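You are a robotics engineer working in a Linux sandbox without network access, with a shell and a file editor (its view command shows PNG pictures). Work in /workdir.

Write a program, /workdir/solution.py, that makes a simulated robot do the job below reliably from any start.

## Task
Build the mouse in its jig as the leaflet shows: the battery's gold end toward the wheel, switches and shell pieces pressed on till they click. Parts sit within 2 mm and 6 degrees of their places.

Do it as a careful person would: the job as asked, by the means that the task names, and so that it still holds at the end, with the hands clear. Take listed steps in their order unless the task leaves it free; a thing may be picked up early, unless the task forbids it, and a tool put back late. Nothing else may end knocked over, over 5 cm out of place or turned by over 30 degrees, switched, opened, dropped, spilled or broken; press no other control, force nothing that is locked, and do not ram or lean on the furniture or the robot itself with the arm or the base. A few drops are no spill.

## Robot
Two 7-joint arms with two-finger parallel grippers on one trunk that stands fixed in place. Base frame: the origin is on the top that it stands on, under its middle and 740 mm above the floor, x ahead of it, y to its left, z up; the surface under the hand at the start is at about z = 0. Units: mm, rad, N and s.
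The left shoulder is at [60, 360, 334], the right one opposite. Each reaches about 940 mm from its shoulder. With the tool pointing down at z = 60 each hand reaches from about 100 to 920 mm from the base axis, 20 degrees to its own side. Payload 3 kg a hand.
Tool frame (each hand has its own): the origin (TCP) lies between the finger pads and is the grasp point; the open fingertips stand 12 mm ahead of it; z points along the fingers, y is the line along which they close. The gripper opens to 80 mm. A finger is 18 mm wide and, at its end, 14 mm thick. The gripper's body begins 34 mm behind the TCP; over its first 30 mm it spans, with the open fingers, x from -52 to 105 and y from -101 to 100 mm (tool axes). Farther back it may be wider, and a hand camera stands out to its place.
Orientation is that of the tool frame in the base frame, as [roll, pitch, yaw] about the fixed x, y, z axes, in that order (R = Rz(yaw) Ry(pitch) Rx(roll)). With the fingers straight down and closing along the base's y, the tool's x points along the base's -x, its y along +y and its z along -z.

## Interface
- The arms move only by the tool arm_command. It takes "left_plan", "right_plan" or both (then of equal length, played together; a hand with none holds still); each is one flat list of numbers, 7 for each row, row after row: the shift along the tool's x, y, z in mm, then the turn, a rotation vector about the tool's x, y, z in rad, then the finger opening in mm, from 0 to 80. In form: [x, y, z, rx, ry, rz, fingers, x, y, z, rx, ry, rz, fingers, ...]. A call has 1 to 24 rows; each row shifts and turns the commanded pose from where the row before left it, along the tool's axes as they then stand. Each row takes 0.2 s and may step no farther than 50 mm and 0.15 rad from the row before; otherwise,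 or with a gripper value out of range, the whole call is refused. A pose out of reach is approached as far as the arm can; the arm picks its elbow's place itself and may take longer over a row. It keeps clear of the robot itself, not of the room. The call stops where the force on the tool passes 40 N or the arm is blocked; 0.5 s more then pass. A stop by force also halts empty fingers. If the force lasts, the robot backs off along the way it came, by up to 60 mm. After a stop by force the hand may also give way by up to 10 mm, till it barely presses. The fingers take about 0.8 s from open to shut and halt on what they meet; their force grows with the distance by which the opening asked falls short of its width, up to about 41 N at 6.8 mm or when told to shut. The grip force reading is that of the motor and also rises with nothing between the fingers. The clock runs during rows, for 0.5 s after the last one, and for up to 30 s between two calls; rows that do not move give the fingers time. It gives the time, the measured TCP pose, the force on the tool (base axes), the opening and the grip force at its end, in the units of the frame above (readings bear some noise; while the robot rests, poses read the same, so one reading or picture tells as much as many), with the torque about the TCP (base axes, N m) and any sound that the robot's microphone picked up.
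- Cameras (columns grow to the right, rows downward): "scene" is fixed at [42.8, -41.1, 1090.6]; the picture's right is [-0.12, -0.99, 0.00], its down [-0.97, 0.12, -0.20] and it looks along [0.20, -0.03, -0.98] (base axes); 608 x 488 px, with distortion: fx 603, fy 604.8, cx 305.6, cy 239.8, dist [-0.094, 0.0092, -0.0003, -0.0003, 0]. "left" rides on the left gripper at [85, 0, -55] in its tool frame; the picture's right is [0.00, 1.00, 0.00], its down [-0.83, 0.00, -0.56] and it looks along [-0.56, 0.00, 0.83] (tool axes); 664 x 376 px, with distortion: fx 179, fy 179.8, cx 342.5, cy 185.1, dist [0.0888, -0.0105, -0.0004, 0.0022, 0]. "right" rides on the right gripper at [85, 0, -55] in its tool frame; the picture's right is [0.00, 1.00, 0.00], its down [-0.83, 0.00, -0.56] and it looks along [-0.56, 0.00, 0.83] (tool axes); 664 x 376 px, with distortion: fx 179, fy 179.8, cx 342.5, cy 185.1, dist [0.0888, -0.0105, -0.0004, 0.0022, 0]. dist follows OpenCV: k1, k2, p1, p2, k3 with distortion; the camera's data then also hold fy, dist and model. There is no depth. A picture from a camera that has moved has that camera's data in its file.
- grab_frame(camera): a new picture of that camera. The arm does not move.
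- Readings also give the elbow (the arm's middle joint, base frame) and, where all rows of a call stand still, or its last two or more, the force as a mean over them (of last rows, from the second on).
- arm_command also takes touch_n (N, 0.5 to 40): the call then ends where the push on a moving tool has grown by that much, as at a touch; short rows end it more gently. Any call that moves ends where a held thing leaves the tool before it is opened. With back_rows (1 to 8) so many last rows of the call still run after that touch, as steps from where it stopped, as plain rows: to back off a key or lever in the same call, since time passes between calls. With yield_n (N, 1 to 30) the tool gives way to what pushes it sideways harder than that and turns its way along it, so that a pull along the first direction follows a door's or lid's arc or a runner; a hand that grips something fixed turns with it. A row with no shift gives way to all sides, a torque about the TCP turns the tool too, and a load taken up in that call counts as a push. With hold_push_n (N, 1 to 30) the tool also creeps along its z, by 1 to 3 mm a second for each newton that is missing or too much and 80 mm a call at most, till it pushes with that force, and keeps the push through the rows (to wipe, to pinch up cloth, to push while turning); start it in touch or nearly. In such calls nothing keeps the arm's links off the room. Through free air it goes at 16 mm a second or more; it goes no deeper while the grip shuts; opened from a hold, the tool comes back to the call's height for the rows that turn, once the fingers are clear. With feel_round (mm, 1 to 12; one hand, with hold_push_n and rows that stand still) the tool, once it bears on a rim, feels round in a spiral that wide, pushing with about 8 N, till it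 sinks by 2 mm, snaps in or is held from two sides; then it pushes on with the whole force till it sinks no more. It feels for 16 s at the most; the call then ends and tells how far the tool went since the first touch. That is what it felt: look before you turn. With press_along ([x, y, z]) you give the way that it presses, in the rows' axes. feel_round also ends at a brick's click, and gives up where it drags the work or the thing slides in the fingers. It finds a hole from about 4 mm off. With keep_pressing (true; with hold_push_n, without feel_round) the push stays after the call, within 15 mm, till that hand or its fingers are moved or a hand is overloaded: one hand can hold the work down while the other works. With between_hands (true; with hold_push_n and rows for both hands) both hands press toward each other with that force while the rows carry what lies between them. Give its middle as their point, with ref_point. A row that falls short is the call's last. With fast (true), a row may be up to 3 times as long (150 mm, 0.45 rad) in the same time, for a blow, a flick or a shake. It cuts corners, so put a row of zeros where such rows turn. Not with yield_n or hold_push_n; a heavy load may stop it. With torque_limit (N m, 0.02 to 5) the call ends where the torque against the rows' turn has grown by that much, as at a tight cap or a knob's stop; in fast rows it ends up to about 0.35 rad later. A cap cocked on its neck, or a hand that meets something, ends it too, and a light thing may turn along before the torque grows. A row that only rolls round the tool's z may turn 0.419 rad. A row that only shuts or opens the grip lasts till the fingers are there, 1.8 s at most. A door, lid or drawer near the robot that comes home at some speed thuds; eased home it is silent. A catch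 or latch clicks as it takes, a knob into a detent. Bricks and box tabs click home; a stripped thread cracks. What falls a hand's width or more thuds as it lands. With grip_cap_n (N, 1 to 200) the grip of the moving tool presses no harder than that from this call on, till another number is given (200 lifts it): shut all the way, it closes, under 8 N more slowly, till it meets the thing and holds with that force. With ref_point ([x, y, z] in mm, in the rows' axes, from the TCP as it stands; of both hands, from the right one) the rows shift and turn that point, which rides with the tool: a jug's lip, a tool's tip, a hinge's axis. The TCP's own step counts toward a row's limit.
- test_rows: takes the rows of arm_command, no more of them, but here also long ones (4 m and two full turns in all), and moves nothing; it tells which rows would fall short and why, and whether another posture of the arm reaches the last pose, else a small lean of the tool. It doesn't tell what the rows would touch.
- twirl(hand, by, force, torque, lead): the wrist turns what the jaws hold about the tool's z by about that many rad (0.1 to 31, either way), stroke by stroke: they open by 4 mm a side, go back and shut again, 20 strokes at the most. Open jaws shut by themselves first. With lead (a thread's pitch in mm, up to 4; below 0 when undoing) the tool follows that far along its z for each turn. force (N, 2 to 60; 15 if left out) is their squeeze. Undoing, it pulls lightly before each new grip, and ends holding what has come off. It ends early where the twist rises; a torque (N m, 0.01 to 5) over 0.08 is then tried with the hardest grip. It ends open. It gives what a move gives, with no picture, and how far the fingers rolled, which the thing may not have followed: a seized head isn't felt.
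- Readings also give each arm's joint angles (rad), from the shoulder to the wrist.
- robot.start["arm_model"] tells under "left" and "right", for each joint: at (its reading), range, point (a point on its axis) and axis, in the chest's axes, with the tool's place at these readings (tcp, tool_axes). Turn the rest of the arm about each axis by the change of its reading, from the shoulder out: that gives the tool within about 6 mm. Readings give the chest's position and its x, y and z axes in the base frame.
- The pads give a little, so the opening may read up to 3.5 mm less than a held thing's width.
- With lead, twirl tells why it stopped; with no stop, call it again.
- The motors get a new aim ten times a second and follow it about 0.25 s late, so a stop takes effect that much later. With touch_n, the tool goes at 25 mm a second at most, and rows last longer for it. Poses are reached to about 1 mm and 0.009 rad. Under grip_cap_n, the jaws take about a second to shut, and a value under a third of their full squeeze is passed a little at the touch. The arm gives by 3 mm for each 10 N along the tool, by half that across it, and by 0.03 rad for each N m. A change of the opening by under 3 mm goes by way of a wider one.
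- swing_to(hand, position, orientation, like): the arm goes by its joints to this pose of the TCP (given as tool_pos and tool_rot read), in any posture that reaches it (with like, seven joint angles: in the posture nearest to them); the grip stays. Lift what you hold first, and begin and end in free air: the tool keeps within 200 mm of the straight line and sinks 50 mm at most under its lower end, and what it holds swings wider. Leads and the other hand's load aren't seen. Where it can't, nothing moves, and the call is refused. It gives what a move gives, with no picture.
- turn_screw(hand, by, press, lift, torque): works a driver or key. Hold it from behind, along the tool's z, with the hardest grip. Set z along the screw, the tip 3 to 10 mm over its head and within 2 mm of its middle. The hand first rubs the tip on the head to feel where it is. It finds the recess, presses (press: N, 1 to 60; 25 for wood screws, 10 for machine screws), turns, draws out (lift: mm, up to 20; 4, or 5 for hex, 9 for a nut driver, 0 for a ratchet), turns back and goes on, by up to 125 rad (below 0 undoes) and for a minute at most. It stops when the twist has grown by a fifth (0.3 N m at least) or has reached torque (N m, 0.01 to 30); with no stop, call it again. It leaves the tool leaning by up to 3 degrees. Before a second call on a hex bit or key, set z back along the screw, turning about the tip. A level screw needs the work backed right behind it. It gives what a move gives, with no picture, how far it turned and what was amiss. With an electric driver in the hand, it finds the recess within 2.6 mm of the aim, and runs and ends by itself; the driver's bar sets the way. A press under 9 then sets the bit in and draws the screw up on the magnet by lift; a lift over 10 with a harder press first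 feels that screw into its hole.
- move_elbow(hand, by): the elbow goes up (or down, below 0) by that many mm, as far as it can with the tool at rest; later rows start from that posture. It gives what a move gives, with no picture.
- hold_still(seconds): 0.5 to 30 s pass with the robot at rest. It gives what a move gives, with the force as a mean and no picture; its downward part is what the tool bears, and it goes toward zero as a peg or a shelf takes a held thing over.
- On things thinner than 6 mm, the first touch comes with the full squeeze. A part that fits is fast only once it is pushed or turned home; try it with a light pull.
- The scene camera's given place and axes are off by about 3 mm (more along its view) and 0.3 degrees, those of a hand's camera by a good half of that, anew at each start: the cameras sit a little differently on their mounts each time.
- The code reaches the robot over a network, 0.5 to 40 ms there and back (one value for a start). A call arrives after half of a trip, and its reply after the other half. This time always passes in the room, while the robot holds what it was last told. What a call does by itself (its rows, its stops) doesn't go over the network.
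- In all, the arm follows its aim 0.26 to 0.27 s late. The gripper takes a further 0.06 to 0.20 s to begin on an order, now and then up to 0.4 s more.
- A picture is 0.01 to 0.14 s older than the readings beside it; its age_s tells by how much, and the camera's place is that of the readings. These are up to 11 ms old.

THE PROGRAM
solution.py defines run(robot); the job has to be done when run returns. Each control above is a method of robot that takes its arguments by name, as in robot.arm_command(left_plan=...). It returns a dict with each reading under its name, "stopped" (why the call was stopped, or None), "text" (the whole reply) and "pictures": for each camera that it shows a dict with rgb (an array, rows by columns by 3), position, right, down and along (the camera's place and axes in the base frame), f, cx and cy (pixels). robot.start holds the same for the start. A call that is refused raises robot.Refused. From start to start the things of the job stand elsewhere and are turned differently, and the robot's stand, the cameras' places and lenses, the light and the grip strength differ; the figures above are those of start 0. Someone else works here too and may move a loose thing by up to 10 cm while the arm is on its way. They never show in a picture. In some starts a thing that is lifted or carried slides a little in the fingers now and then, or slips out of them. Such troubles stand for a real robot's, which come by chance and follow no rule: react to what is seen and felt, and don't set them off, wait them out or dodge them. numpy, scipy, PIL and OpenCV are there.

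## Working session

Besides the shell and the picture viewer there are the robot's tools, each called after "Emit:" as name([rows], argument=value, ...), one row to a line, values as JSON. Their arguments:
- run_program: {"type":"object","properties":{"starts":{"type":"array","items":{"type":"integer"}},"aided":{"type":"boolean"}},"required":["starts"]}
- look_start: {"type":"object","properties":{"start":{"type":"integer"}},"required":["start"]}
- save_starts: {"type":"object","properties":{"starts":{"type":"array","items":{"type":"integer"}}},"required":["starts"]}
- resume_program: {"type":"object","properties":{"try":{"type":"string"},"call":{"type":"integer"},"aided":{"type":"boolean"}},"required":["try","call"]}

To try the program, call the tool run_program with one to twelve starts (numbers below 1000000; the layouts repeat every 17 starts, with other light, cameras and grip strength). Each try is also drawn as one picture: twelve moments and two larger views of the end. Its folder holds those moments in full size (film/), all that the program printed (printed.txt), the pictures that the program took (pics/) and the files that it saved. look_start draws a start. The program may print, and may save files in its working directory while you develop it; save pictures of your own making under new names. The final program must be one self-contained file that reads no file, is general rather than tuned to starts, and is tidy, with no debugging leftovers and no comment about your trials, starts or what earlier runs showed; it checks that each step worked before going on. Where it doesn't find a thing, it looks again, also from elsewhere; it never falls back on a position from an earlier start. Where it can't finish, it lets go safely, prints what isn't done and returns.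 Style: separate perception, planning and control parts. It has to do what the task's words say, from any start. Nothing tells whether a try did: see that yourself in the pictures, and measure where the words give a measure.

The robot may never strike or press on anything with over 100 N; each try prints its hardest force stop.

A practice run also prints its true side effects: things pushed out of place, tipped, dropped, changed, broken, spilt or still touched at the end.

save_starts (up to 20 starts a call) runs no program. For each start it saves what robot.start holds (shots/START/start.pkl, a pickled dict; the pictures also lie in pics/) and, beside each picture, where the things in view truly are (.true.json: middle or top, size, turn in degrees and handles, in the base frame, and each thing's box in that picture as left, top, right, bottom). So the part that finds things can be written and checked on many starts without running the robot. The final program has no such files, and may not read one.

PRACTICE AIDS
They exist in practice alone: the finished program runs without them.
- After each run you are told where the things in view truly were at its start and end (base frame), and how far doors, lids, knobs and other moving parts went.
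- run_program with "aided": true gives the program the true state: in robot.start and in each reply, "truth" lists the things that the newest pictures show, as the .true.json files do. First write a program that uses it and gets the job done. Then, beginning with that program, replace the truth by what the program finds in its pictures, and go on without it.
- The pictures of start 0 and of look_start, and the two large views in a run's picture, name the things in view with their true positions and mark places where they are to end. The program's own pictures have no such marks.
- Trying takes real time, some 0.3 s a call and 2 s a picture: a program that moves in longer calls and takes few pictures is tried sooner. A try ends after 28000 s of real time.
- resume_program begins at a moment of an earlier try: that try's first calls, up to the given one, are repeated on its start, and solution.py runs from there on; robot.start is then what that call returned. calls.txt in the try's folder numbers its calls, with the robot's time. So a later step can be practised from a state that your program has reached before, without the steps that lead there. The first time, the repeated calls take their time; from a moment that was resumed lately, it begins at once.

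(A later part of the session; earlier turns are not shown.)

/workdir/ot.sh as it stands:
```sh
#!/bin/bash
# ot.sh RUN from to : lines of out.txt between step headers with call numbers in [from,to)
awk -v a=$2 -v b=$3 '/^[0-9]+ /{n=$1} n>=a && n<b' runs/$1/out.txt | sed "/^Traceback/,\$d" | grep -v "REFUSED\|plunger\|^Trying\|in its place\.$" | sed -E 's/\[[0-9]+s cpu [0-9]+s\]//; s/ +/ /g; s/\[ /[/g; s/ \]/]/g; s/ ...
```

```bash
cd /workdir && for r in runs/04[0-6]* runs/03[4-9]*; do [ -f $r/out.txt ] && awk -v r=$(basename $r) '/^[0-9]+ [a-z]/{p=$2" "$3} /^  grasp/{for(i=1;i<=NF;i++) if($i=="of") w=$(i+1); n++} /^!! [0-9]+ it slipped/{s=s" | "$2" "p" "w} END{print r, n" grasps", s}' $r/out.txt; done | sed -E 's/\[[0-9]+s//g' | cut -c1-260
```

```text
040_start1 4 grasps 
040_start2 4 grasps 
040_start5 4 grasps 
041_start109 29 grasps  | 233 lens  4.8 | 456 weight  10.9 | 519 speed key 2.1 | 877 right button 56.0 | 902 right button 56.0 | 921 right button 56.0 | 941 right button 56.0
041_start111 26 grasps  | 598 left button 10.0 | 653 left button 56.0 | 741 left button 55.1
041_start119 21 grasps 
041_start125 18 grasps 
041_start127 9 grasps 
041_start132 17 grasps  | 286 switch  13.4
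042_start133 57 grasps  | 449 speed key 9.0 | 468 speed key 2.1 | 567 nose strip 9.4
042_start134 19 grasps 
042_start135 22 grasps  | 670 palm cover 55.5
042_start136 19 grasps 
042_start137 17 grasps 
042_start138 18 grasps 
042_start144 19 grasps 
042_start149 21 grasps 
043_start139 7 grasps  | 246 wheel  7.2 | 290 battery  14.0
043_start140 24 grasps  | 137 lens  4.8 | 339 circuit board 14.3 | 393 switch  12.7 | 728 speed key 2.1 | 891 left button 10.0 | 1024 right button 56.0
043_start141 18 grasps  | 167 circuit board 14.3 | 210 switch  12.7 | 386 wheel  7.2 | 561 weight  10.9
043_start142 31 grasps  | 128 lens  12.0 | 308 switch  12.7 | 402 wheel  7.2 | 610 weight  10.9 | 838 nose strip 59.5 | 961 left button 10.0 | 982 left button 10.0 | 1001 left button 10.0 | 1200 palm cover 55.5 | 1222 palm cover 6.0 | 1271 palm cover 55.5
043_start143 6 grasps  | 132 lens  4.8 | 246 switch  12.7
043_start145 24 grasps  | 174 circuit board 14.3 | 271 wheel  7.2 | 508 weight  10.9
044_start146 15 grasps  | 184 switch  12.7 | 352 weight  10.9 | 511 nose strip 9.4
044_start147 26 grasps  | 649 speed key 9.0 | 860 left button 56.0 | 1018 right button 56.0
044_start148 29 grasps  | 211 switch  12.7 | 292 battery  14.0 | 369 weight  10.9 | 406 weight  10.9 | 751 left button 56.0 | 936 palm cover 55.5
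044_start150 29 grasps  | 315 switch  12.7 | 575 battery  14.0 | 662 weight  10.9 | 740 speed key 2.1 | 867 nose strip 9.4 | 1016 nose strip 9.4 | 1153 left button 56.0 | 1191 left button 10.0
044_start151 20 grasps  | 259 switch  6.2 | 437 weight  10.9 | 535 speed key 2.1 | 626 nose strip 9.4 | 680 nose strip 24.5
044_start152 19 grasps  | 178 circuit board 14.3 | 524 nose strip 9.4
044_start153 30 grasps  | 262 circuit board 14.3 | 282 circuit board 14.3 | 459 weight  10.9 | 503 speed key 2.1 | 565 speed key 2.1 | 688 nose strip 9.4 | 714 nose strip 9.4 | 808 nose strip 24.5
044_start154 24 grasps  | 434 nose strip 9.4 | 573 left button 56.0 | 591 left button 56.0 | 610 left button 56.0 | 639 left button 55.1 | 701 left button 56.0 | 726 left button 10.0 | 746 left button 56.0
045_start155 27 grasps  | 251 wheel  7.2 | 474 speed key 2.1 | 634 left button 55.1 | 653 left button 56.0 | 764 left button 56.0 | 788 left button 56.0 | 851 left button 56.0
045_start156 18 grasps 
045_start157 23 grasps  | 695 right button 55.1
045_start158 22 grasps  | 215 switch  12.7 | 401 speed key 9.0 | 659 right button 55.1 | 681 right button 56.0
045_start159 19 grasps 
045_start160 19 grasps 
045_start161 19 grasps 
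045_start162 18 grasps 
046_start163 16 grasps  | 236 left button 56.0 | 309 left button 56.0 | 368 left button 56.0 | 447 left button 56.0 | 568 left button 56.0
046_start164 12 grasps 
046_start165 12 grasps  | 327 left button 56.0 | 351 left button 56.0 | 390 left button 56.0 | 451 left button 56.0
046_start166 17 grasps 
046_start167 16 grasps  | 187 left button 56.0 | 240 left button 56.0 | 388 left button 56.0
046_start168 18 grasps  | 405 nose strip 24.5
046_start169 19 grasps  | 182 left button 56.0 | 388 left button 56.0 | 595 nose strip 10.9
046_start170 16 grasps  | 216 left button 10.0 | 283 left button 56.0
035_start100 19 grasps 
035_start75 19 grasps 
035_start76 20 grasps 
035_start77 19 grasps 
035_start91 28 grasps 
035_start96 20 grasps 
037_start81 5 grasps  | 211 right button 37.4
038_start108 23 grasps  | 628 right button 56.0
038_start113  grasps 
038_start83 18 grasps 
038_start84 22 grasps 
038_start85  grasps 
038_start93  grasps 
038_start98  grasps 
038_start99 21 grasps 
039_start102 8 grasps  | 208 switch  12.7
039_start110 17 grasps 
039_start115  grasps 
039_start130 19 grasps 
039_start92  grasps 
039_start94 14 grasps 
```

```bash
cd /workdir && diff src_bak44/15_parts.py src/15_parts.py; cat t9.py; grep -h "READY" runs/046*/out.txt; echo; for r in runs/045* runs/042* runs/035*; do awk '/^[0-9]+ [a-z]/{p=$2" "$3} /hover/ && p~/button/{print p, $0}' $r/out.txt; done | sed -E 's/ +/ /g' | sort | head -60
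```

```text
145,146c145,146
<              Hold((side * 16, 30.5, 13), (side * -21, 51, 0), 0, 0.8),
<              Hold((side * 17, 30.5, 13), (side * -13, 53, 0), 0.2, 0.8)]
---
>              Hold((side * 16, 30.5, 13), (side * -21, 51, 0), 0, 1.35),
>              Hold((side * 17, 30.5, 13), (side * -13, 53, 0), 0.2, 1.35)]
from drv import *
import glob
run=sys.argv[1]; a,b=map(int,sys.argv[2:4])
C=sorted(int(f.split('/')[-1][:-4]) for f in glob.glob(f'runs/{run}/cam/*')); T=[]
for c in [c for c in C if a<=c<=b]:
    p=load_pic(run,c); im=np.uint8(p.rgb[:330,30:630,::-1]).copy(); cv2.putText(im,f"{c} {p.data['side']}",(3,15),0,.5,(0,0,255)); T.append(im)
mont(T[:6],2,'v/a.jpg')
  READY [-20.81  32.32  22.72] [ 34.4 175.9   0.5]
  READY [-20.69  32.35  21.21] [165.5 -31.9  44. ]
    a=b.fetch(step); w=a.arm.width; a.arm.other.park(); a.arm.follow(a,1); b.check_hold(a.arm,w); print('  READY',pstr(inverse(a.arm.held.pose)))
  READY [-23.72  33.47  22.08] [172.9 -32.7  16.9]
  READY [-21.58  32.62  22.3 ] [ 36.  175.5  -0.3]
  READY [-19.24  31.8   22.95] [165.3 -32.6  42.5]
  READY [-21.32  32.    23.25] [ -33.5 -176.2   -0.6]
  READY [-18.95  31.25  22.24] [172.5 -35.1  21.7]
    a=b.fetch(step); w=a.arm.width; a.arm.other.park(); a.arm.follow(a,1); b.check_hold(a.arm,w); print('  READY',pstr(inverse(a.arm.held.pose)))
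  READY [-21.    32.08  22.38] [ -34.  -176.5    0.4]
  READY [-21.05  32.83  23.68] [ -35.6 -175.4    0.5]
  READY [-21.8  32.4  22.9] [ 34.8 175.9   0.3]
  READY [-20.89  30.22  25.65] [-173.8   29.   -24.3]
  READY [-20.4   31.99  22.06] [166.1 -32.3  42.2]
  READY [-23.12  33.07  21.53] [ 31.7 162.1  -4.3]
  READY [-23.35  33.05  21.4 ] [172.4 -33.1  20.5]
  READY [-20.26  32.18  21.37] [165.9 -31.3  42. ]
  READY [-20.21  32.69  20.36] [164.3 -33.5  46.7]
  READY [-18.51  31.21  22.49] [172.8 -33.4  22.2]
  READY [-17.43  30.96  24.24] [172.3 -33.9  11.6]
  READY [-18.07  30.99  23.52] [172.6 -34.5  12.7]
  READY [-21.82  32.18  23.15] [-176.5   33.1   -0.3]
  READY [-21.61  32.4   22.81] [ -34.9 -176.6   -0.6]
  READY [-21.17  32.08  22.43] [ 33.9 175.1   1. ]
  READY [-21.05  32.07  21.36] [165.2 -31.   44.8]
  READY [-20.59  32.1   22.14] [ -34.8 -176.2   -0.2]

left button hover 528 left [-20.5 31.37 22.66] [ 19.5 162.9 -3. ]
left button hover 552 right [-19.41 31.19 22.35] [177.4 -23.6 18.3]
left button hover 558 left [-24.05 33.03 21.31] [ 30.1 158.3 -2.2]
left button hover 565 right [-21.59 32.35 23.44] [-176.5 34.5 2.6]
left button hover 566 right [-22.77 32.77 23.05] [176.1 -31.9 2.1]
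left button hover 570 right [-23.74 33.4 22.42] [173.4 -35.6 14.3]
left button hover 571 right [-21.89 32.92 24.83] [175.4 -36.7 -9.5]
left button hover 572 right [-18. 32.43 25.06] [170.2 -34.8 -29.4]
left button hover 573 left [-23.72 33.01 20.79] [ 30.9 162.7 -2.9]
left button hover 586 right [-20.74 32.24 21.36] [164.9 -31.9 44.6]
left button hover 587 right [-25.95 34.46 17.45] [155.5 -29.4 61.6]
left button hover 588 right [-19.67 31.74 21.59] [164.9 -32.4 44.4]
left button hover 607 right [-26.83 34.67 15.43] [155.6 -30.6 64.9]
left button hover 609 right [-19.28 31.79 21.96] [164.5 -32.3 44.5]
left button hover 611 left [-21.7 32.18 22.66] [ 35.2 176.5 0.2]
left button hover 621 left [-17.89 31.09 21.9 ] [ -31. -161.8 -3.2]
left button hover 621 right [-20.64 31.2 23.06] [176.8 -19.4 13.5]
left button hover 632 left [-21.09 31.24 24. ] [ 22.7 167.9 -2.3]
left button hover 633 right [-18.06 31.62 20.84] [163.1 -36.8 47.4]
left button hover 665 right [-20.64 32.56 22.62] [165.6 -32.1 41.8]
left button hover 680 right [-20.94 31.3 23.64] [176.2 -20.3 19.1]
left button hover 862 right [-21.4 32.44 23.23] [176.5 -34.1 -1.6]
right button hover 623 left [19.78 30.95 22.52] [ 19.4 -165.2 2.3]
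right button hover 631 left [19.77 32.21 22.84] [ 29.6 -150.8 10.9]
right button hover 638 left [23.33 33.1 20.98] [ 31.7 -162.6 4.6]
right button hover 639 right [21.64 32.61 22.29] [176.5 34.9 -0.8]
right button hover 644 left [22.07 32.48 23.33] [ 34.8 -176.1 0.7]
right button hover 646 left [23.12 32.71 21.52] [ 32.5 -162. 3.8]
right button hover 650 left [18.92 31.54 21.06] [ 29.4 -147.9 8.9]
right button hover 660 right [21.61 32.29 23.06] [-176.5 -34.2 -0.9]
right button hover 661 left [19.73 31.39 24.69] [ 24.3 -170. 2.4]
right button hover 680 right [21.98 32.58 22.52] [-176.3 -34.8 -0.4]
right button hover 696 left [19.95 30.47 22.12] [ 20.5 -167. 0. ]
right button hover 704 left [21.59 31.95 23.27] [-28.2 177.3 -0. ]
right button hover 719 left [21.81 31.25 21.62] [170.2 17.4 -46.2]
right button hover 727 left [23.87 33.08 21.8 ] [173.4 34.1 -22. ]
right button hover 735 left [23.38 33.42 22.19] [ 34.4 -168.2 5.2]
right button hover 746 left [20.98 31.53 22.74] [ 22.9 -170.1 2.4]
right button hover 748 right [23.04 32.85 22.72] [ 32.2 -164. 5.6]
right button hover 762 left [19.87 31.92 21.4 ] [ 28.7 -147.4 8.6]
right button hover 765 left [20.47 31.35 23.55] [175.8 20.6 -21.3]
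right button hover 933 left [21.14 32.66 23.62] [-33.2 174.8 -2.4]
```

```bash
cd /workdir && for s in 165 167 169 170; do echo "== $s"; ./ot.sh 046_start$s 100 640 | awk '/^[0-9]+ nose/{exit} {print}' | grep -v "held 1\|board\|examined" | cut -c1-150; done
```

```text
== 165
132 left button [246s cpu 49s 343M]
 again 0.87 0.38 cost 3.7
 grasp right [0.08 0.06 -0.29] [0.1 -0.1 0.2] width 9.0 of 10.0 [-0.1 0.1 0.8] 0
 held 3 [-0.73 -0.09 0.82] [-4.3 -0.7 1.] 89 0.91 9.0
 held 2 [0.11 -0.12 -0.5] [0.1 -0.6 -0.3] 71 0.73 9.0
 grasp left [-0.6 0.84 0.25] [-0. 0.1 -0.2] width 54.2 of 56.0 [-0.5 0.2 0.] 0
 held 3 [0.64 0.44 -0.05] [0.2 -0.7 0.8] 101 0.84 53.9
 READY [-21.32 32. 23.25] [-33.5 -176.2 -0.6]
 laid 192 [399. -85. 32.] [-0.6 0.36 -1.18] [-0. -0.1 0.] [0. 0.09 1.]
201 left button [343s cpu 58s 352M]
 review 207 [0.45 0.46 -0.49] [-0.2 0.3 0.2] 1.06
 again 1.12 0.76 cost 3.7
 grasp left [0.43 0.37 0.02] [0.1 0.1 0.] width 9.1 of 10.0 [-0.1 0.1 -0.3] 0
 held 3 [-0.1 0.46 0.37] [-2.5 1.2 -0.9] 106 0.85 9.0
 held 2 [0.44 -0.3 0.05] [1.9 -1.1 0.6] 130 0.9 9.0
 grasp right [-0.25 0.02 -0.77] [0.1 0.2 -0.1] width 54.4 of 56.0 [-0.1 0.8 -0.2] 0
 held 3 [0.05 -0.33 0.37] [-0.1 0.7 -0.6] 125 0.99 54.4
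 READY [-18.95 31.25 22.24] [172.5 -35.1 21.7]
 laid 261 [400. -84. 32.] [0.36 0.86 -1.13] [-0. 0. 0.2] [-0. 0.09 1.]
270 left button [446s cpu 68s 352M]
 review 276 [-0.28 0.38 -0.37] [-0.2 -0.3 -0.1] 0.92
 again 1.06 0.35 cost 3.7
 grasp left [0.38 -0.13 -0.23] [-0. -0.1 0.2] width 9.2 of 10.0 [0.1 0.2 -1.] 0
 held 3 [-0.39 0.49 1.42] [3.8 1.9 1.3] 78 0.67 9.2
 held 2 [-0.33 -0.08 0.09] [0.3 -0.4 -0.6] 90 0.74 9.2
 grasp right [0.42 -0.52 -0.24] [-0.1 -0.1 -0.1] width 54.1 of 56.0 [0.4 1.1 0.] 0
!! 321 the left arm stopped on its way: out of reach 
321 left button [528s cpu 74s 352M]
!! 327 it slipped out of the fingers 
327 left button [545s cpu 76s 352M]
 again 0.87 0.44 cost 7.6
 grasp right [0.19 0.29 -0.01] [0.1 0. 0.] width 52.9 of 56.0 [-0.8 -0.3 -0.3] 1.2
!! 351 it slipped out of the fingers 
351 left button [649s cpu 115s 411M]
 again 1.2 0.76 cost 6.9
 grasp left [-0.03 -0.1 -0.05] [-0. 0.1 -0.2] width 52.9 of 56.0 [0.2 -0.5 -0.1] 1.2
 held 3 [0.15 -0.06 0.52] [-0.8 -0.2 -3.5] 104 0.84 52.8
!! 390 it slipped out of the fingers 
390 left button [714s cpu 125s 411M]
 again 0.91 0.39 cost 3.9
 grasp right [0. 0.04 0.14] [-0. -0.1 -0.1] width 9.1 of 10.0 [0.5 -0.6 -0.8] 0
 held 3 [0.7 0.21 1.1] [0.3 -1.5 -0.1] 87 0.71 9.1
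 held 2 [-0.14 -0.03 2.59] [0. -5.1 -0.5] 132 1.05 9.1
 grasp left [-0.56 0.18 0.14] [0.1 -0.1 -0.1] width 54.2 of 56.0 [-1.5 0.9 -0.3] 0
 held 3 [-0.41 0.61 0.63] [-0.2 -1.7 -0.2] 105 0.78 53.8
!! 451 it slipped out of the fingers 
451 left button [822s cpu 135s 411M]
 again 1.09 0.35 cost 4.2
 grasp left [0.25 0.09 -0.02] [0.1 0. 0.] width 8.9 of 10.0 [-0.2 -0.5 -0.1] 0
 held 3 [0.01 0.17 3.2] [1.2 4.9 -0.7] 100 0.8 8.9
 held 2 [-0.08 0.01 0.35] [-0.4 -1. 0.4] 137 0.96 8.9
 grasp right [0.21 -0.01 0.32] [0.1 0.1 0.1] width 54.3 of 56.0 [0.7 -0.5 0.] 0
 held 3 [0.4 -0.25 1.47] [1.4 6.8 1.1] 157 1.01 53.7
== 167
140 left button [265s cpu 52s 367M]
 again 1.09 0.58 cost 3.7
 grasp right [-0.1 0.16 -0.56] [0. -0. -0.2] width 9.0 of 10.0 [0.1 -0.1 0.1] 0
 held 3 [0.11 0.21 0.13] [1. 4.3 0.7] 107 0.88 9.0
 held 2 [-0.08 -0.07 0.03] [-0.5 -0.2 -0.6] 116 0.88 9.0
 grasp left [-0.63 -0.18 0.14] [0.3 0.2 -0.1] width 54.1 of 56.0 [0.5 0.4 -0.1] 0
!! 187 it slipped out of the fingers 
187 left button [328s cpu 57s 367M]
 again 0.6 0.42 cost 4.7
 grasp left [-0.29 0.11 0.07] [-0.1 -0. 0.] width 9.1 of 10.0 [-0.3 0.2 -0.2] 0
 held 3 [0.02 -0.5 2.8] [-2.1 3.9 2.1] 92 0.81 9.1
 held 2 [-2.82 0.69 3.67] [2.1 0.5 -1.2] 81 0.68 9.1
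 grasp right [-0.3 0.18 -0.01] [-0.3 -0.1 -0.1] width 0.0 of 56.0 [0.2 0. -0.9] 0
!! 234 the other hand missed it 
234 left button [446s cpu 100s 397M]
!! 240 it slipped out of the fingers 
240 left button [459s cpu 101s 397M]
 again 0.68 0.23 cost 3.8
 grasp left [0.13 0.05 0.01] [0. -0.1 0.1] width 9.1 of 10.0 [0.2 -0.4 1.1] 0
 held 3 [0.07 0.12 1.15] [-2.1 0.1 0.3] 79 0.78 9.0
 held 2 [-0.9 -0.26 0.85] [-0.3 0.5 -0.2] 92 0.83 9.0
 grasp right [0.31 0.07 -0.11] [0. -0.1 0.] width 54.0 of 56.0 [2. 0.7 -0.6] 0
 held 3 [-0.2 -0.21 1.81] [-0.9 -0.2 -0.2] 142 0.95 54.0
!! 303 it slid in the fingers 
303 left button [567s cpu 111s 397M]
 held 3 [1.45 -1.12 2.21] [-4.7 0.2 2.9] 131 0.9 52.6
 READY [-20.89 30.22 25.65] [-173.8 29. -24.3]
 laid 325 [370. -35. 32.] [0.5 0.23 -0.98] [0.1 -0.1 0.1] [-0.01 0.09 1.]
334 left button [620s cpu 118s 397M]
 review 340 [0.29 -0.12 0.29] [-0.1 0.2 -0.1] 0.97
 again 1.06 0.38 cost 3.9
 grasp left [0.12 0.14 0.06] [0.1 0.1 0.1] width 8.9 of 10.0 [0.2 -0.2 0.] 0
 held 3 [0.04 -0.12 0.57] [0.5 0.5 0.2] 91 0.77 8.9
 held 2 [-0.3 0.13 0.02] [0.3 -0.5 -0.1] 108 0.88 8.9
 grasp right [0.03 -0.26 0.36] [-0.1 -0.1 -0.1] width 54.2 of 56.0 [0.4 1.7 0.2] 0
!! 388 it slipped out of the fingers 
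388 left button [697s cpu 124s 397M]
 again 1.15 0.14 cost 33.1
 grasp right [-0.31 0.29 -0.45] [-0.2 -0. -0.1] width 35.3 of 37.3 [-0.1 -0.1 0.6] 0.8
 held 3 [-0.39 -0.76 -0.61] [6.9 1. 0.5] 93 0.75 35.3
 held 2 [-1. 0.13 1.35] [0.8 -1.6 -0.3] 84 0.73 35.3
 grasp left [-0.46 -0.24 -0.26] [-0.1 -0.2 0.] width 8.9 of 10.0 [0.2 -0.6 0.4] 0
 held 3 [-0.13 0.27 0.54] [1.1 -3.3 -0.4] 90 0.92 8.9
 held 2 [-0.71 -0.56 0.08] [-0.3 -2.7 -0.4] 85 0.86 8.9
 grasp right [0.31 0.01 -0.23] [-0. -0.2 -0.] width 54.0 of 56.0 [1. 0.5 -0.7] 0
 held 3 [-0.45 -0.17 0.48] [0.1 1.4 0.3] 132 0.89 54.0
 READY [-20.4 31.99 22.06] [166.1 -32.3 42.2]
 laid 485 [370. -35. 32.] [-0.12 0.26 -0.8] [-0.1 0. 0.] [0. 0.09 1.]
495 left button [873s cpu 141s 397M]
 review 501 [0.37 -0.03 0.19] [0.1 -0.3 -0.] 0.99
 again 1.09 0.42 cost 3.9
 grasp left [0.29 0.21 0.48] [0. 0.2 0.] width 9.0 of 10.0 [0.1 0.2 0.5] 0
!! 515 the right arm stopped on its way: out of reach 
515 left button [909s cpu 144s 397M]
 held 3 [-0.02 -0.16 0.31] [0.6 0.6 0.1] 96 0.81 9.0
 held 2 [-0.3 0.16 0.12] [-0.1 0.1 0.] 92 0.73 9.0
 grasp right [0.54 -0.09 0.46] [0.1 -0.1 -0.1] width 54.1 of 56.0 [0.2 0.4 0.] 0
 held 3 [-0.15 0.2 0.26] [0. 0.1 0.2] 71 0.53 54.1
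 READY [-23.12 33.07 21.53] [31.7 162.1 -4.3]
 laid 568 [369. -35. 32.] [-0.57 0.39 -1.3] [0. -0. 0.1] [-0. 0.09 1.]
== 169
138 left button [351s cpu 111s 473M]
 again 0.93 0.19 cost 3.7
 grasp right [-0.23 0.12 -0.08] [-0.2 0. 0.1] width 9.0 of 10.0 [0.5 0. -0.1] 0
 held 3 [0.67 -0.1 -0.07] [0. 2.8 -0.4] 98 0.85 9.0
 held 2 [-1.65 0.29 1.67] [-0. -5.4 -0.] 114 0.91 9.0
 grasp left [0.13 0.25 0.16] [0.1 0.1 0.] width 54.2 of 56.0 [-0.9 0.2 0.5] 0
!! 182 it slipped out of the fingers 
182 left button [423s cpu 115s 473M]
 again 0.71 0.19 cost 3.6
 grasp left [-0.7 0.42 0.11] [-0. -0.1 -0.1] width 8.8 of 10.0 [0.7 0.1 -0.8] 0
 held 3 [-0.2 -0.3 1.19] [1. -1.5 0.4] 115 0.9 8.8
 held 2 [0.36 0.04 -0.44] [0.4 2.8 0.] 117 0.92 8.8
 grasp right [0.22 0.29 -0.4] [0.2 -0.2 0.2] width 54.1 of 56.0 [0.6 0.2 1.4] 0
 held 3 [0.09 -0.16 0.58] [-0.3 0.4 0.4] 127 1.01 53.9
 READY [-18.51 31.21 22.49] [172.8 -33.4 22.2]
 laid 247 [420. -144. 32.] [-0.34 1.2 -0.96] [-0. 0.2 0.1] [0. 0.08 1.]
256 left button [634s cpu 185s 473M]
 review 262 [-0.02 -0.13 0.22] [-0.3 -0.4 -0.3] 1.01
 again 1.08 0.16 cost 3.7
 grasp left [-0.2 0.17 -0.02] [0. -0. -0.] width 9.0 of 10.0 [0.2 -1.1 -0.2] 0
 held 3 [1.41 0.09 2.9] [0.9 7.4 -0.7] 97 0.72 8.9
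 held 2 [-0.17 -0.13 -0.47] [0.7 -4.4 1.] 131 0.92 8.9
 grasp right [0.25 0.07 0.13] [-0.1 -0.1 -0.] width 54.6 of 56.0 [-1.8 -0.9 0.5] 0
 held 3 [-0.77 -0.15 1.58] [2.5 6.8 0.5] 128 1.01 54.6
 READY [-17.43 30.96 24.24] [172.3 -33.9 11.6]
 laid 318 [420. -145. 32.] [0.17 -0.38 -1.25] [-0. -0.2 -0.1] [-0. 0.1 1.]
327 left button [736s cpu 196s 473M]
 review 333 [-0.16 -0.07 -0.34] [-0.1 0.2 -0.1] 0.95
 again 1.05 0.59 cost 3.8
 grasp left [0.27 -0.13 -0.14] [0.1 0. -0.2] width 8.8 of 10.0 [0.1 -0.7 -0.1] 0
 held 3 [-1.58 -0.19 3.16] [0.8 -6.8 -0.7] 89 0.78 8.8
 held 2 [0.23 0.23 1.32] [-0.5 0. 0.7] 130 0.94 8.8
 grasp right [0.15 -0.3 -0.24] [-0.1 0.2 -0.1] width 54.3 of 56.0 [-0.5 0.7 0.] 0
 held 3 [-0.41 -0.32 0.65] [1.9 6.2 -0.] 127 1.0 54.3
 READY [-18.07 30.99 23.52] [172.6 -34.5 12.7]
!! 388 it slipped out of the fingers 
388 left button [828s cpu 203s 473M]
 again 0.89 0.28 cost 3.6
 grasp left [0.42 0.09 -0.26] [0.1 0.2 0.] width 9.0 of 10.0 [-0.2 0.1 0.8] 0
 held 3 [0.83 -0.2 1.91] [-5.6 -1. 1.8] 91 0.91 8.9
 held 2 [0.28 0.42 0.02] [0.1 2.5 -0.2] 100 0.87 8.9
 grasp right [-0.54 -0.72 0.08] [0. -0. -0.1] width 54.0 of 56.0 [-0.6 -0.2 -0.2] 0
 held 3 [0.27 -0.42 -0.07] [-0.4 -0.1 1.1] 138 0.86 54.0
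 READY [-21.82 32.18 23.15] [-176.5 33.1 -0.3]
 laid 455 [421. -145. 32.] [0.77 -0.36 -0.86] [-0. -0.1 0.2] [-0. 0.09 1.]
== 170
133 left button [372s cpu 108s 389M]
 again 1.13 0.21 cost 4.3
 grasp right [-0.24 -0.02 -0.51] [-0.1 0.2 0.1] width 8.9 of 10.0 [0.8 0.4 -0.1] 0
 held 3 [-0.43 0.2 1.21] [0.5 0.9 -0.6] 94 0.76 8.8
 held 2 [-0.83 -0.02 1.27] [-0.3 -4.6 0.3] 111 0.87 8.8
 grasp left [-0.21 0.6 -0.2] [0.2 0.1 0.1] width 54.0 of 56.0 [0.2 0.4 -0.6] 0
 held 3 [0.11 0.25 -0.07] [0.3 -0.1 -0.] 101 0.85 54.0
 READY [-21.61 32.4 22.81] [-34.9 -176.6 -0.6]
 laid 190 [360. 85. 32.] [0.18 -0.35 -1.15] [0.1 -0.2 -0.2] [0. 0.09 1.]
199 left button [461s cpu 117s 389M]
 review 205 [-0.03 -0.42 0.22] [-0.4 -0.3 -0.2] 1.02
 again 1.1 0.17 cost 3.6
 grasp right [-0.28 0.01 -0.4] [-0.2 -0.1 -0.2] width 9.2 of 10.0 [-0.3 -0.2 0.2] 0
!! 216 it slipped out of the fingers 
217 left button [480s cpu 120s 389M]
 again 1.01 0.34 cost 3.8
 grasp right [0.34 0.03 0.08] [0. 0. -0.1] width 8.8 of 10.0 [0.6 -0.1 -0.2] 0
 held 3 [0.84 0.09 1.71] [-4. 2.6 1.5] 82 0.9 8.8
 held 2 [0.26 0.04 -0.55] [0.3 2. -0.3] 63 0.73 8.8
 grasp left [-0.41 0.28 0.4] [0. -0.1 -0.] width 54.0 of 56.0 [0.4 0.5 0.5] 0
 held 3 [0.22 0.33 -0.32] [1. 1.4 0.5] 101 0.85 54.0
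 READY [-21.17 32.08 22.43] [33.9 175.1 1.]
!! 283 it slipped out of the fingers 
283 left button [689s cpu 195s 410M]
 again 1.09 0.48 cost 8.1
 grasp right [-0.23 -0.31 0.25] [-0.1 0.1 0.] width 53.5 of 56.0 [0.9 -0.4 -0.8] 1.2
 held 3 [-0.39 0.29 -0.02] [0.3 -1.8 -2.4] 113 0.94 53.5
 held 2 [0.5 0.29 -0.58] [0.1 -1. -0.4] 125 0.85 53.5
 grasp left [-0.07 0.63 -0.27] [0.2 -0. 0.1] width 36.5 of 37.3 [0.1 -0.7 0.6] 0
 held 3 [0.12 -0.05 -0.25] [0.9 -0.1 0.2] 81 0.72 36.6
 held 2 [-0.3 -0.37 0.47] [1.1 -0.8 0.3] 109 0.87 36.6
 grasp right [-0.03 -0.13 -0.26] [0.2 -0.1 -0.2] width 54.2 of 56.0 [-0.5 0.3 0.] 0
 held 3 [0.11 -0.28 0.2] [-0.1 -0.4 1.1] 132 0.94 53.9
 READY [-21.05 32.07 21.36] [165.2 -31. 44.8]
 laid 378 [360. 85. 32.] [-0.17 0.41 -0.75] [-0. -0.1 0.1] [-0. 0.09 1.]
388 left button [868s cpu 212s 410M]
 review 394 [-0. 0.21 -0.12] [-0.4 -0. 0.1] 0.94
 again 0.93 0.17 cost 3.7
 grasp right [-0.45 -0.55 -0.4] [-0. -0.2 0.1] width 9.2 of 10.0 [-0.6 1.1 0.4] 0
 held 3 [-0.11 -0.15 1.15] [-3.8 -1.5 1.2] 43 0.42 9.2
 held 2 [0.51 0.13 -0.78] [0. 0.3 -0.2] 76 0.79 9.2
 grasp left [-0.04 0.12 0.1] [0.1 0. 0.1] width 54.2 of 56.0 [0.2 -0.4 -0.3] 0
 held 3 [0.69 0.15 -0.62] [0. -0.4 0.1] 111 0.95 54.2
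 READY [-20.59 32.1 22.14] [-34.8 -176.2 -0.2]
 laid 450 [359. 84. 32.] [-0.74 -0.87 -1.] [0.1 0.1 -0.3] [-0. 0.09 1.]
```

```bash
cd /workdir && sed -n 1,87p src/15_parts.py; sed -n 150,247p src/15_parts.py; cat src/17_hand.py; ls runs/045_start156 | head -50; cat t34.py
```

```text
# =============================================================================
# MODELS: the parts, the work board and the hand
# (mouse frame: origin on the board under the base's middle, y toward the nose, z up)
# =============================================================================

DARK, GREY, STEEL, GREEN, RED, ORANGE, TEAL, BLUE, GOLD, CREAM, CLEAR, BROWN = range(12)
RIM = 8.0
FLOOR = 2.6
DECK = 9.0
PLATE = 1.7
SOCKET_TOP = 13.9


def block(x, y, width, length, low, high, colour):
    return prism(rectangle(x, y, width, length), low, high, colour)


def squircle(angles, power):
    c, s = np.cos(angles), np.sin(angles)
    radius = (np.abs(c) ** power + np.abs(s) ** power) ** (-1 / power)
    return radius * c, radius * s


def shell(start, size, powers, slope, squareness, cut=None):
    """Rings round a piece of the mouse's dome, from y = start to its tip; with `cut`, only beyond that x."""
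    skins = []
    for width, length, height in (size, size - np.sign(size) * (1.7, 2.1, 2.1)):
        way = np.linspace(0, 1, 12)[:, None] ** 1.2 * np.arccos(((cut or 1.5) * 1.01 / width) ** (powers[1] / 2))
        share, half = np.sin(way) ** (2 / powers[0]), width * np.cos(way) ** (2 / powers[1])
        rise = height * (1 - share ** powers[2]) ** (1 / powers[3]) * (1 + slope * share)
        power = squareness[0] + (squareness[1] - squareness[0]) * share
        arc = np.arctan2((1 - (cut / half) ** power) ** (1 / power), cut / half) if cut else np.pi
        x, z = squircle(np.linspace(0, 1, 9 if cut else 17) * arc, power)
        skins.append(np.dstack([half * x, np.broadcast_to(start + length * share, x.shape), RIM + rise * z]))
    return np.concatenate([skins[0], skins[1][:, ::-1]], 1)


def shell_post(x, y, length, top, colour):
    inner, outer = x - np.sign(x) * 1.9, x + np.sign(x) * 1.9
    profile = [(inner, 2.7), (outer, 2.7), (outer, top - 4.5), (inner, top)]
    return prism(profile, y - length / 2, y + length / 2, colour, 1)


def wheel_forks(x, y, low, colour):
    solids = []
    for side in (-5.6, 5.6):
        solids.append(block(x + side, y, 3.1, 10, max(low, 0), low + 13, colour))
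        for end in (-1, 1):
            prong = np.array([(1.7, 13), (5, 13), (5, 17.3), (2.9, 17.3)]) * (end, 1) + (y, low)
            solids.append(prism(prong, x + side - 1.55, x + side + 1.55, colour, 0))
    return solids


PIN_RADIUS = 3.9
PINS = np.insert([(0, 60.8), (0, -60.8), (31.6, 31.05), (-31.6, 31.05), (28.05, -36.3), (-28.05, -36.3)], 2, 5.4, 1)


def base_shape():
    angles = np.arange(56) * 2 * np.pi / 56
    x, y = squircle(angles, np.where(angles < np.pi, 3.24, 1.87))
    outer, inner = (np.c_[(28 - wall) * x, (np.where(y > 0, 57.6, 54.6) - wall) * y - 1.6] for wall in (0, 2))
    solids = [prism(inner, 0, FLOOR, DARK), tube(outer, inner, 0, RIM, DARK),
              socket(0, 10.8, 19.5, 13.4, 0.9, FLOOR, 4.5, DARK), socket(0, -24.1, 15.6, 51.4, 1.1, FLOOR, 11.5, DARK),
              socket(0, 49.4, 5.5, 3.5, 1.3, FLOOR, 11.9, DARK),
              block(0, -9.5, 6.8, 1.5, FLOOR, 2.7, STEEL), block(0, -9.5, 1.5, 6.8, FLOOR, 2.7, STEEL),
              block(0, -41.6, 4.8, 1.6, FLOOR, 2.7, STEEL),
              block(0, 1.9, 8.2, 1.1, FLOOR, 13, STEEL), block(0, -49.9, 6.1, 1.1, FLOOR, 13, STEEL)]
    for side in (-1, 1):
        solids += [socket(side * 19.5, 14.5, 4.6, 10.6, 1.5, FLOOR, SOCKET_TOP, DARK),
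                   socket(side * 19, -5, 4.6, 6.6, 1.5, FLOOR, SOCKET_TOP, DARK),
                   tube(circle(side * 17, -24, 7.2), circle(side * 17, -24, 6), FLOOR, 7.1, DARK),
                   prism(circle(side * 18, 27.6, 2.9, 12), FLOOR, DECK, DARK),
                   prism(circle(side * 18, 27.6, 1.4, 12), DECK, 12.9, DARK),
                   prism(circle(side * 11, 41.9, 2.3, 12), FLOOR, DECK, DARK),
                   block(side * 12, 12, 1.4, 9.8, FLOOR, DECK, DARK)]
    return Shape(solids)


def board_shape():
    wing = np.array([(22, 23.1), (22, 34.7), (17.1, 46)])
    solids = [prism(np.r_[wing, wing[::-1] * (-1, 1)], 0, PLATE, GREEN),
              tube(rectangle(0, 14.3, 26, 17.6), rectangle(0, 11.4, 13.1, 6.1), 0, PLATE, GREEN),
              socket(0, 18, 6.6, 2.6, 1.3, PLATE, 10.1, DARK)]
    for side in (-1, 1):
        solids += [socket(side * 12.1, 37, 6.8, 13.6, 1.2, PLATE, 4.1, DARK),
                   block(side * 10.5, 11.6, 4.8, 7.1, PLATE, 2.1, DARK),
                   prism(circle(side * 18, 27.6, 1.8, 12), -0.05, PLATE + 0.05, DARK)]
BASE = Kind("base", 0.3, base_shape(), [])
LENS = Kind(
    "lens", 0.45, Shape([block(0, 0, 18, 12, 0, 3.8, CLEAR), block(0, 0, 12, 4.8, 3.8, 15, CLEAR)]),
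    [Hold((0, 0, 14), 5 * Y), Hold((0, 0, 14.6), 12 * X, 0.6),
     Hold((0, 0, 2), 12 * Y, 0.5), Hold((0, 0, 2), 18 * X, 0.5)],
    symmetries=spins(Z, 2))
CIRCUIT = Kind(
    "circuit board", 0.4, board_shape(),
    [Hold((0, 34, 12), 14 * X), Hold((0, 34, 14), 10 * Y, 0.4),
     Hold((0, 29, 1), 44 * X, 0.5), Hold((0, 13, 1), 26 * X, 0.6), Hold((0, 26, 1), 40 * Y, 0.5)])
SWITCH = Kind(
    "switch", 0.55, Shape([block(0, 0, 5.9, 12.7, 0, 8.7, RED), block(0, 0, 2.7, 2, 8.7, 9.5, CREAM)]),
    [Hold((0, 0, 6.6), 13 * Y), Hold((0, 0, 6.6), 6 * X), Hold((0, 0, 2), 13 * Y, 0.2), Hold((0, 4, 4.4), 6 * X, 0.3),
     Hold((0, 0, 8.1), 13 * Y, 1.2), Hold((0, 0, 0.2), 13 * Y, 0.5), Hold((0, 4, 0.2), 6 * X, 0.5)],
    symmetries=spins(Z, 2))
UPENDED = turned_about(np.eye(4), np.pi * Y, 4.35 * Z)
WHEEL = Kind(
    "wheel", 0.4, Shape([prism(circle(0, 0, 11.6, 28), -3.5, 3.5, DARK, 0),
                         prism(circle(0, 0, 8.7), -3.6, 3.6, GREY, 0), prism(circle(0, 0, 1.4, 12), -7, 7, GREY, 0)]),
    [Hold((0, 0, 7.5), 7 * X), Hold((0, 0, 0), 23 * Y, 0.5)],
    symmetries=[a @ b for a in spins(X, 12) for b in spins(Z, 2)], round_about=X, mirrors=0.45)
BATTERY = Kind(
    "battery", 0.62, Shape([prism(circle(0, 0, 7), -24.2, 9.7, BLUE, 1), prism(circle(0, 0, 7), 9.7, 24.3, GOLD, 1),
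                            prism(circle(0, 0, 2.4, 12), 24.3, 25.8, STEEL, 1)]),
    [Hold((0, 0, 0), 14 * X), Hold((0, -13, 0), 14 * X, 0.4), Hold((0, 13, 0), 14 * X, 0.4)],
    symmetries=spins(Y, 24), round_about=Y)
WEIGHT = Kind(
    "weight", 0.4, Shape([prism(circle(0, 0, 5.45), -6.9, 6.9, STEEL)]),
    [Hold((0, 0, 5.4), 11 * X), Hold((0, 0, 0), 11 * X)],
    symmetries=[a @ b for a in spins(Z, 12) for b in spins(X, 2)], round_about=Z, mirrors=0.7)
KEY = Kind(
    "speed key", 0.62, Shape([block(0, 0, 5.8, 2.1, 0, 25, ORANGE),
                              prism([(3, 24.3), (3, 26.4), (-13, 27.9), (-13, 25.8)], -4.5, 4.5, ORANGE, 0)]),
    [Hold((0, 0, 5), 2 * Y), Hold((0, 0, 12), 2 * Y), Hold((0, 0, 5), 6 * X, 0.3),
     Hold((0, -5, 26.1), 9 * X), Hold((0, -5, 26.1), (0, 16, -1.5), 0.4)])
NOSE = Kind(
    "nose strip", 0.4, nose_shape(),
    [Hold((0, 54.1, 10), 9 * X, 0.1), Hold((0, 53, 17), 9 * X), Hold((0, 50, 23), 9 * X, 0.1),
     Hold((0, 48.3, 15), (0, -2, 24.3), 2)], mirrors=0.35)
LEFT_BUTTON, RIGHT_BUTTON = button_kind("left button", -1), button_kind("right button", 1)
COVER = Kind(
    "palm cover", 0.57, cover_shape(),
    [Hold((0, -4, 13), 56 * X), Hold((0, -17, 13), 54 * X, 2),
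     Hold((-19, -5, 6), 6 * Y, 0.3), Hold((19, -5, 6), 6 * Y, 0.3)])
SHELLS = LEFT_BUTTON, RIGHT_BUTTON, COVER
STEMMED = KEY, NOSE, *SHELLS
KINDS = LENS, CIRCUIT, SWITCH, WHEEL, BATTERY, WEIGHT, *STEMMED


@dataclass(eq=False)
class Step:
    """A part's place in the mouse.

    Its foot meets the seat's rim `lead` above the place and is safely in below `gate`; from `drop` it may be let go.
    `doubt` is how far to feel for the seat across and along the mouse. To spare its neighbours, it is brought
    down `berth` behind its place and goes in turned by `cant`, and the fingers keep a further `margin` from them.
    Drawing it back by `tuck` frees its front end from what it may rest on.
    """
    kind: Kind
    place: tuple
    foot: tuple
    lead: float
    gate: float
    drop: float = 0.0
    clicks: bool = False
    doubt: tuple = (2, 2)
    berth: float = 0.0
    cant: tuple = (0, 0, 0)
    margin: float = 0.0
    tuck: float = 0.0


STEPS = [Step(LENS, (0, 11.2, FLOOR), (0, 0, 0), 2, 1.1, 0.5),
         Step(CIRCUIT, (0, 0, DECK), (0, 22, 0), 8.5, 2.5),
         Step(SWITCH, (-12.1, 37, DECK + PLATE), (0, 0, 0), 2.4, 1, clicks=True),
         Step(SWITCH, (12.1, 37, DECK + PLATE), (0, 0, 0), 2.4, 1, clicks=True),
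         Step(WHEEL, (0, 34, DECK + 15.6), (0, 0, -6), 14, 8, doubt=(2.5, 0.5)),
         Step(BATTERY, (0, -25.3, FLOOR + 7), (0, 0, 0), 11, 7, 5.2, doubt=(0.3, 2), tuck=2),
         Step(WEIGHT, (-17, -24, FLOOR + 6.6), (0, 0, -6.9), 4.8, 3.3, 2.6),
         Step(WEIGHT, (17, -24, FLOOR + 6.6), (0, 0, -6.9), 4.8, 3.3, 2.6),
         Step(KEY, (0, 18, DECK + PLATE), (0, 0, 0), 8.4, 5.5, clicks=True),
         Step(NOSE, (0, 0, 0), (0, 49.4, 2.8), 9.1, 6.5, clicks=True),
         Step(LEFT_BUTTON, (0, 0, 0), (-19.5, 14.5, 2.7), 11.3, 8.6, 8, clicks=True, cant=(0.09, 0, 0.02), margin=1.6),
         Step(RIGHT_BUTTON, (0, 0, 0), (19.5, 14.5, 2.7), 11.3, 8.6, 8, clicks=True, cant=(0.09, 0, -0.02), margin=1.6),
         Step(COVER, (0, 0, 0), (0, -5, 2.7), 11.3, 9, clicks=True, berth=3)]

BOARD_LOW, BOARD_HIGH = np.array([-400, -110, -12]), np.array([400, 210, 0])
BOARD_RIM = Shape([block(x, y, 20, 2, -12, -0.5, BROWN) for x in range(-390, 400, 20) for y in (-109, 209)]
                  + [block(x, y, 2, 20, -12, -0.5, BROWN) for x in (-399, 399) for y in range(-100, 210, 20)])
LEAFLET_FOOT = pose(turn(Z * np.pi / 2), (0, 226, -12))
LEAFLET_TOP = 268.0
WHEEL_STAND = pose(None, (-85, 5, 14.1))
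HOLDERS = Shape([block(x, y, width, length, 0, height, GREY) for xs, ys, width, length, height in (
    ((-110, 110), (75,), 7, 13, 11.1), ((-117.2, 117.2), (80.3,), 4, 4, 5.4), ((-106.4, 106.4), (112.1,), 4, 4, 5.4),
    ((-244, -206), (40,), 7, 9, 11.1), ((-241.1, -208.9), (-1.9,), 4, 4, 5.4), ((-161, -139), (5,), 6, 44, 8.1),
    ((-185, -140), (-60,), 12.1, 19, 2.7), ((78.6, 97.3), (-53, -17), 3.2, 5.8, 7), ((150,), (5,), 8, 6, 11.1),
    ((150,), (10.7,), 4, 4, 5.4), ((210,), (5,), 9, 5, 6.7)) for x in xs for y in ys]
    + wheel_forks(-85, 5, -0.3, GREY) + [prism(circle(x, y, 3.75), 0, 5.9, GREY) for x, y, _ in PINS])
TIP = 12.0
CAMERA_MOUNT = pose(tool_axes((-0.5608, 0, 0.828), -X), (85, 0, -55))
FINGER_BOXES = np.array([((-9, 0, -6), (9, 14, TIP)), ((-10, 8, -14), (10, 20, -6)),
                         ((-10.5, 11, -37), (10.5, 26, -14))])
BODY_BOXES = np.array([((-22, -103, -70), (22, 103, -35)), ((-32, -103, -104), (32, 103, -70)),
                       ((-52, -22, -78), (-20, 22, -37)), ((-20, -90, -158), (20, 90, -100)),
                       ((-45, -20, -230), (45, 20, -100)), ((-36, -40, -230), (36, 40, -100)),
                       ((20, -14, -90), (100, 14, -66)), ((73, -17, -75), (100, 17, -47)),
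                       ((85, -17, -88), (114, 17, -56))], float)
CAMERA_BOXES = 3


def hand_boxes(opening):
    fingers = FINGER_BOXES + Y * opening / 2
    return np.sort(np.concatenate([fingers, fingers * (1, -1, 1), BODY_BOXES]), 1)


def hand_shape(opening):
    return Shape([block(*(low + high)[:2] / 2, *(high - low)[:2], low[2], high[2], GREY)
                  for low, high in hand_boxes(opening)[:-CAMERA_BOXES]])


def box_marks(boxes, spacing):
    """Points over the faces of the boxes, at most this far apart."""
    marks = []
    for low, high in boxes:
        counts = np.ceil((high - low) / spacing).astype(int) + 1
        points = np.array(list(itertools.product(*map(np.linspace, low, high, counts))))
        marks.append(points[box_distance(points, low, high) > -1e-6])
    marks = np.concatenate(marks)
    return marks[np.all([box_distance(marks, *box) > -1 for box in boxes], 0)]


FINGER_MARKS = box_marks(hand_boxes(0.01)[:2 * len(FINGER_BOXES):len(FINGER_BOXES)], (18, 14, 2))
BODY_MARKS = box_marks(BODY_BOXES, (300, 70, 300))
BODY_SKIN = box_marks(BODY_BOXES, 10)
calls.txt
cam
film
film.png
fit
log.pkl
out.txt
pics
printed.txt
solution.py
start.pkl
state_125.pkl
state_152.pkl
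state_176.pkl
state_199.pkl
state_233.pkl
state_269.pkl
state_293.pkl
state_319.pkl
state_343.pkl
state_409.pkl
state_473.pkl
state_549.pkl
state_644.pkl
from drv import *
import glob
run='042_start137'
sts=sorted(int(f.split('_')[-1][:-4]) for f in glob.glob(f'runs/{run}/state_*.pkl'))
want=[int(a) for a in sys.argv[1:]]
for i,(c,step) in enumerate(zip(sts,STEPS)):
    if want and i not in want: continue
    b=offline(run,c,c); k=step.kind
    b.bench.loose=[f for f in b.bench.loose if f.kind is not k]
    spot=b.bench.free_spot()
    for up in distinct_ups(k,k.rests+k.shape.rests)[:5]:
        r=[]
        for h in (0.3,1.9,4):
            f=Find(k,lying(k,up,h,spot)); b.bench.loose.append(f)
            a=b.planner.pick(f,step); b.bench.loose.remove(f); r.append(a and round(float(a.cost),1))
        print(i,k.name,up,'h',round(np.ptp(k.shape.vertices@up),1),r,flush=True)
```

```bash
cd /workdir && python t9.py 046_start163 430 447 && cp v/a.jpg v/b.jpg
```

```text
(no output)
```

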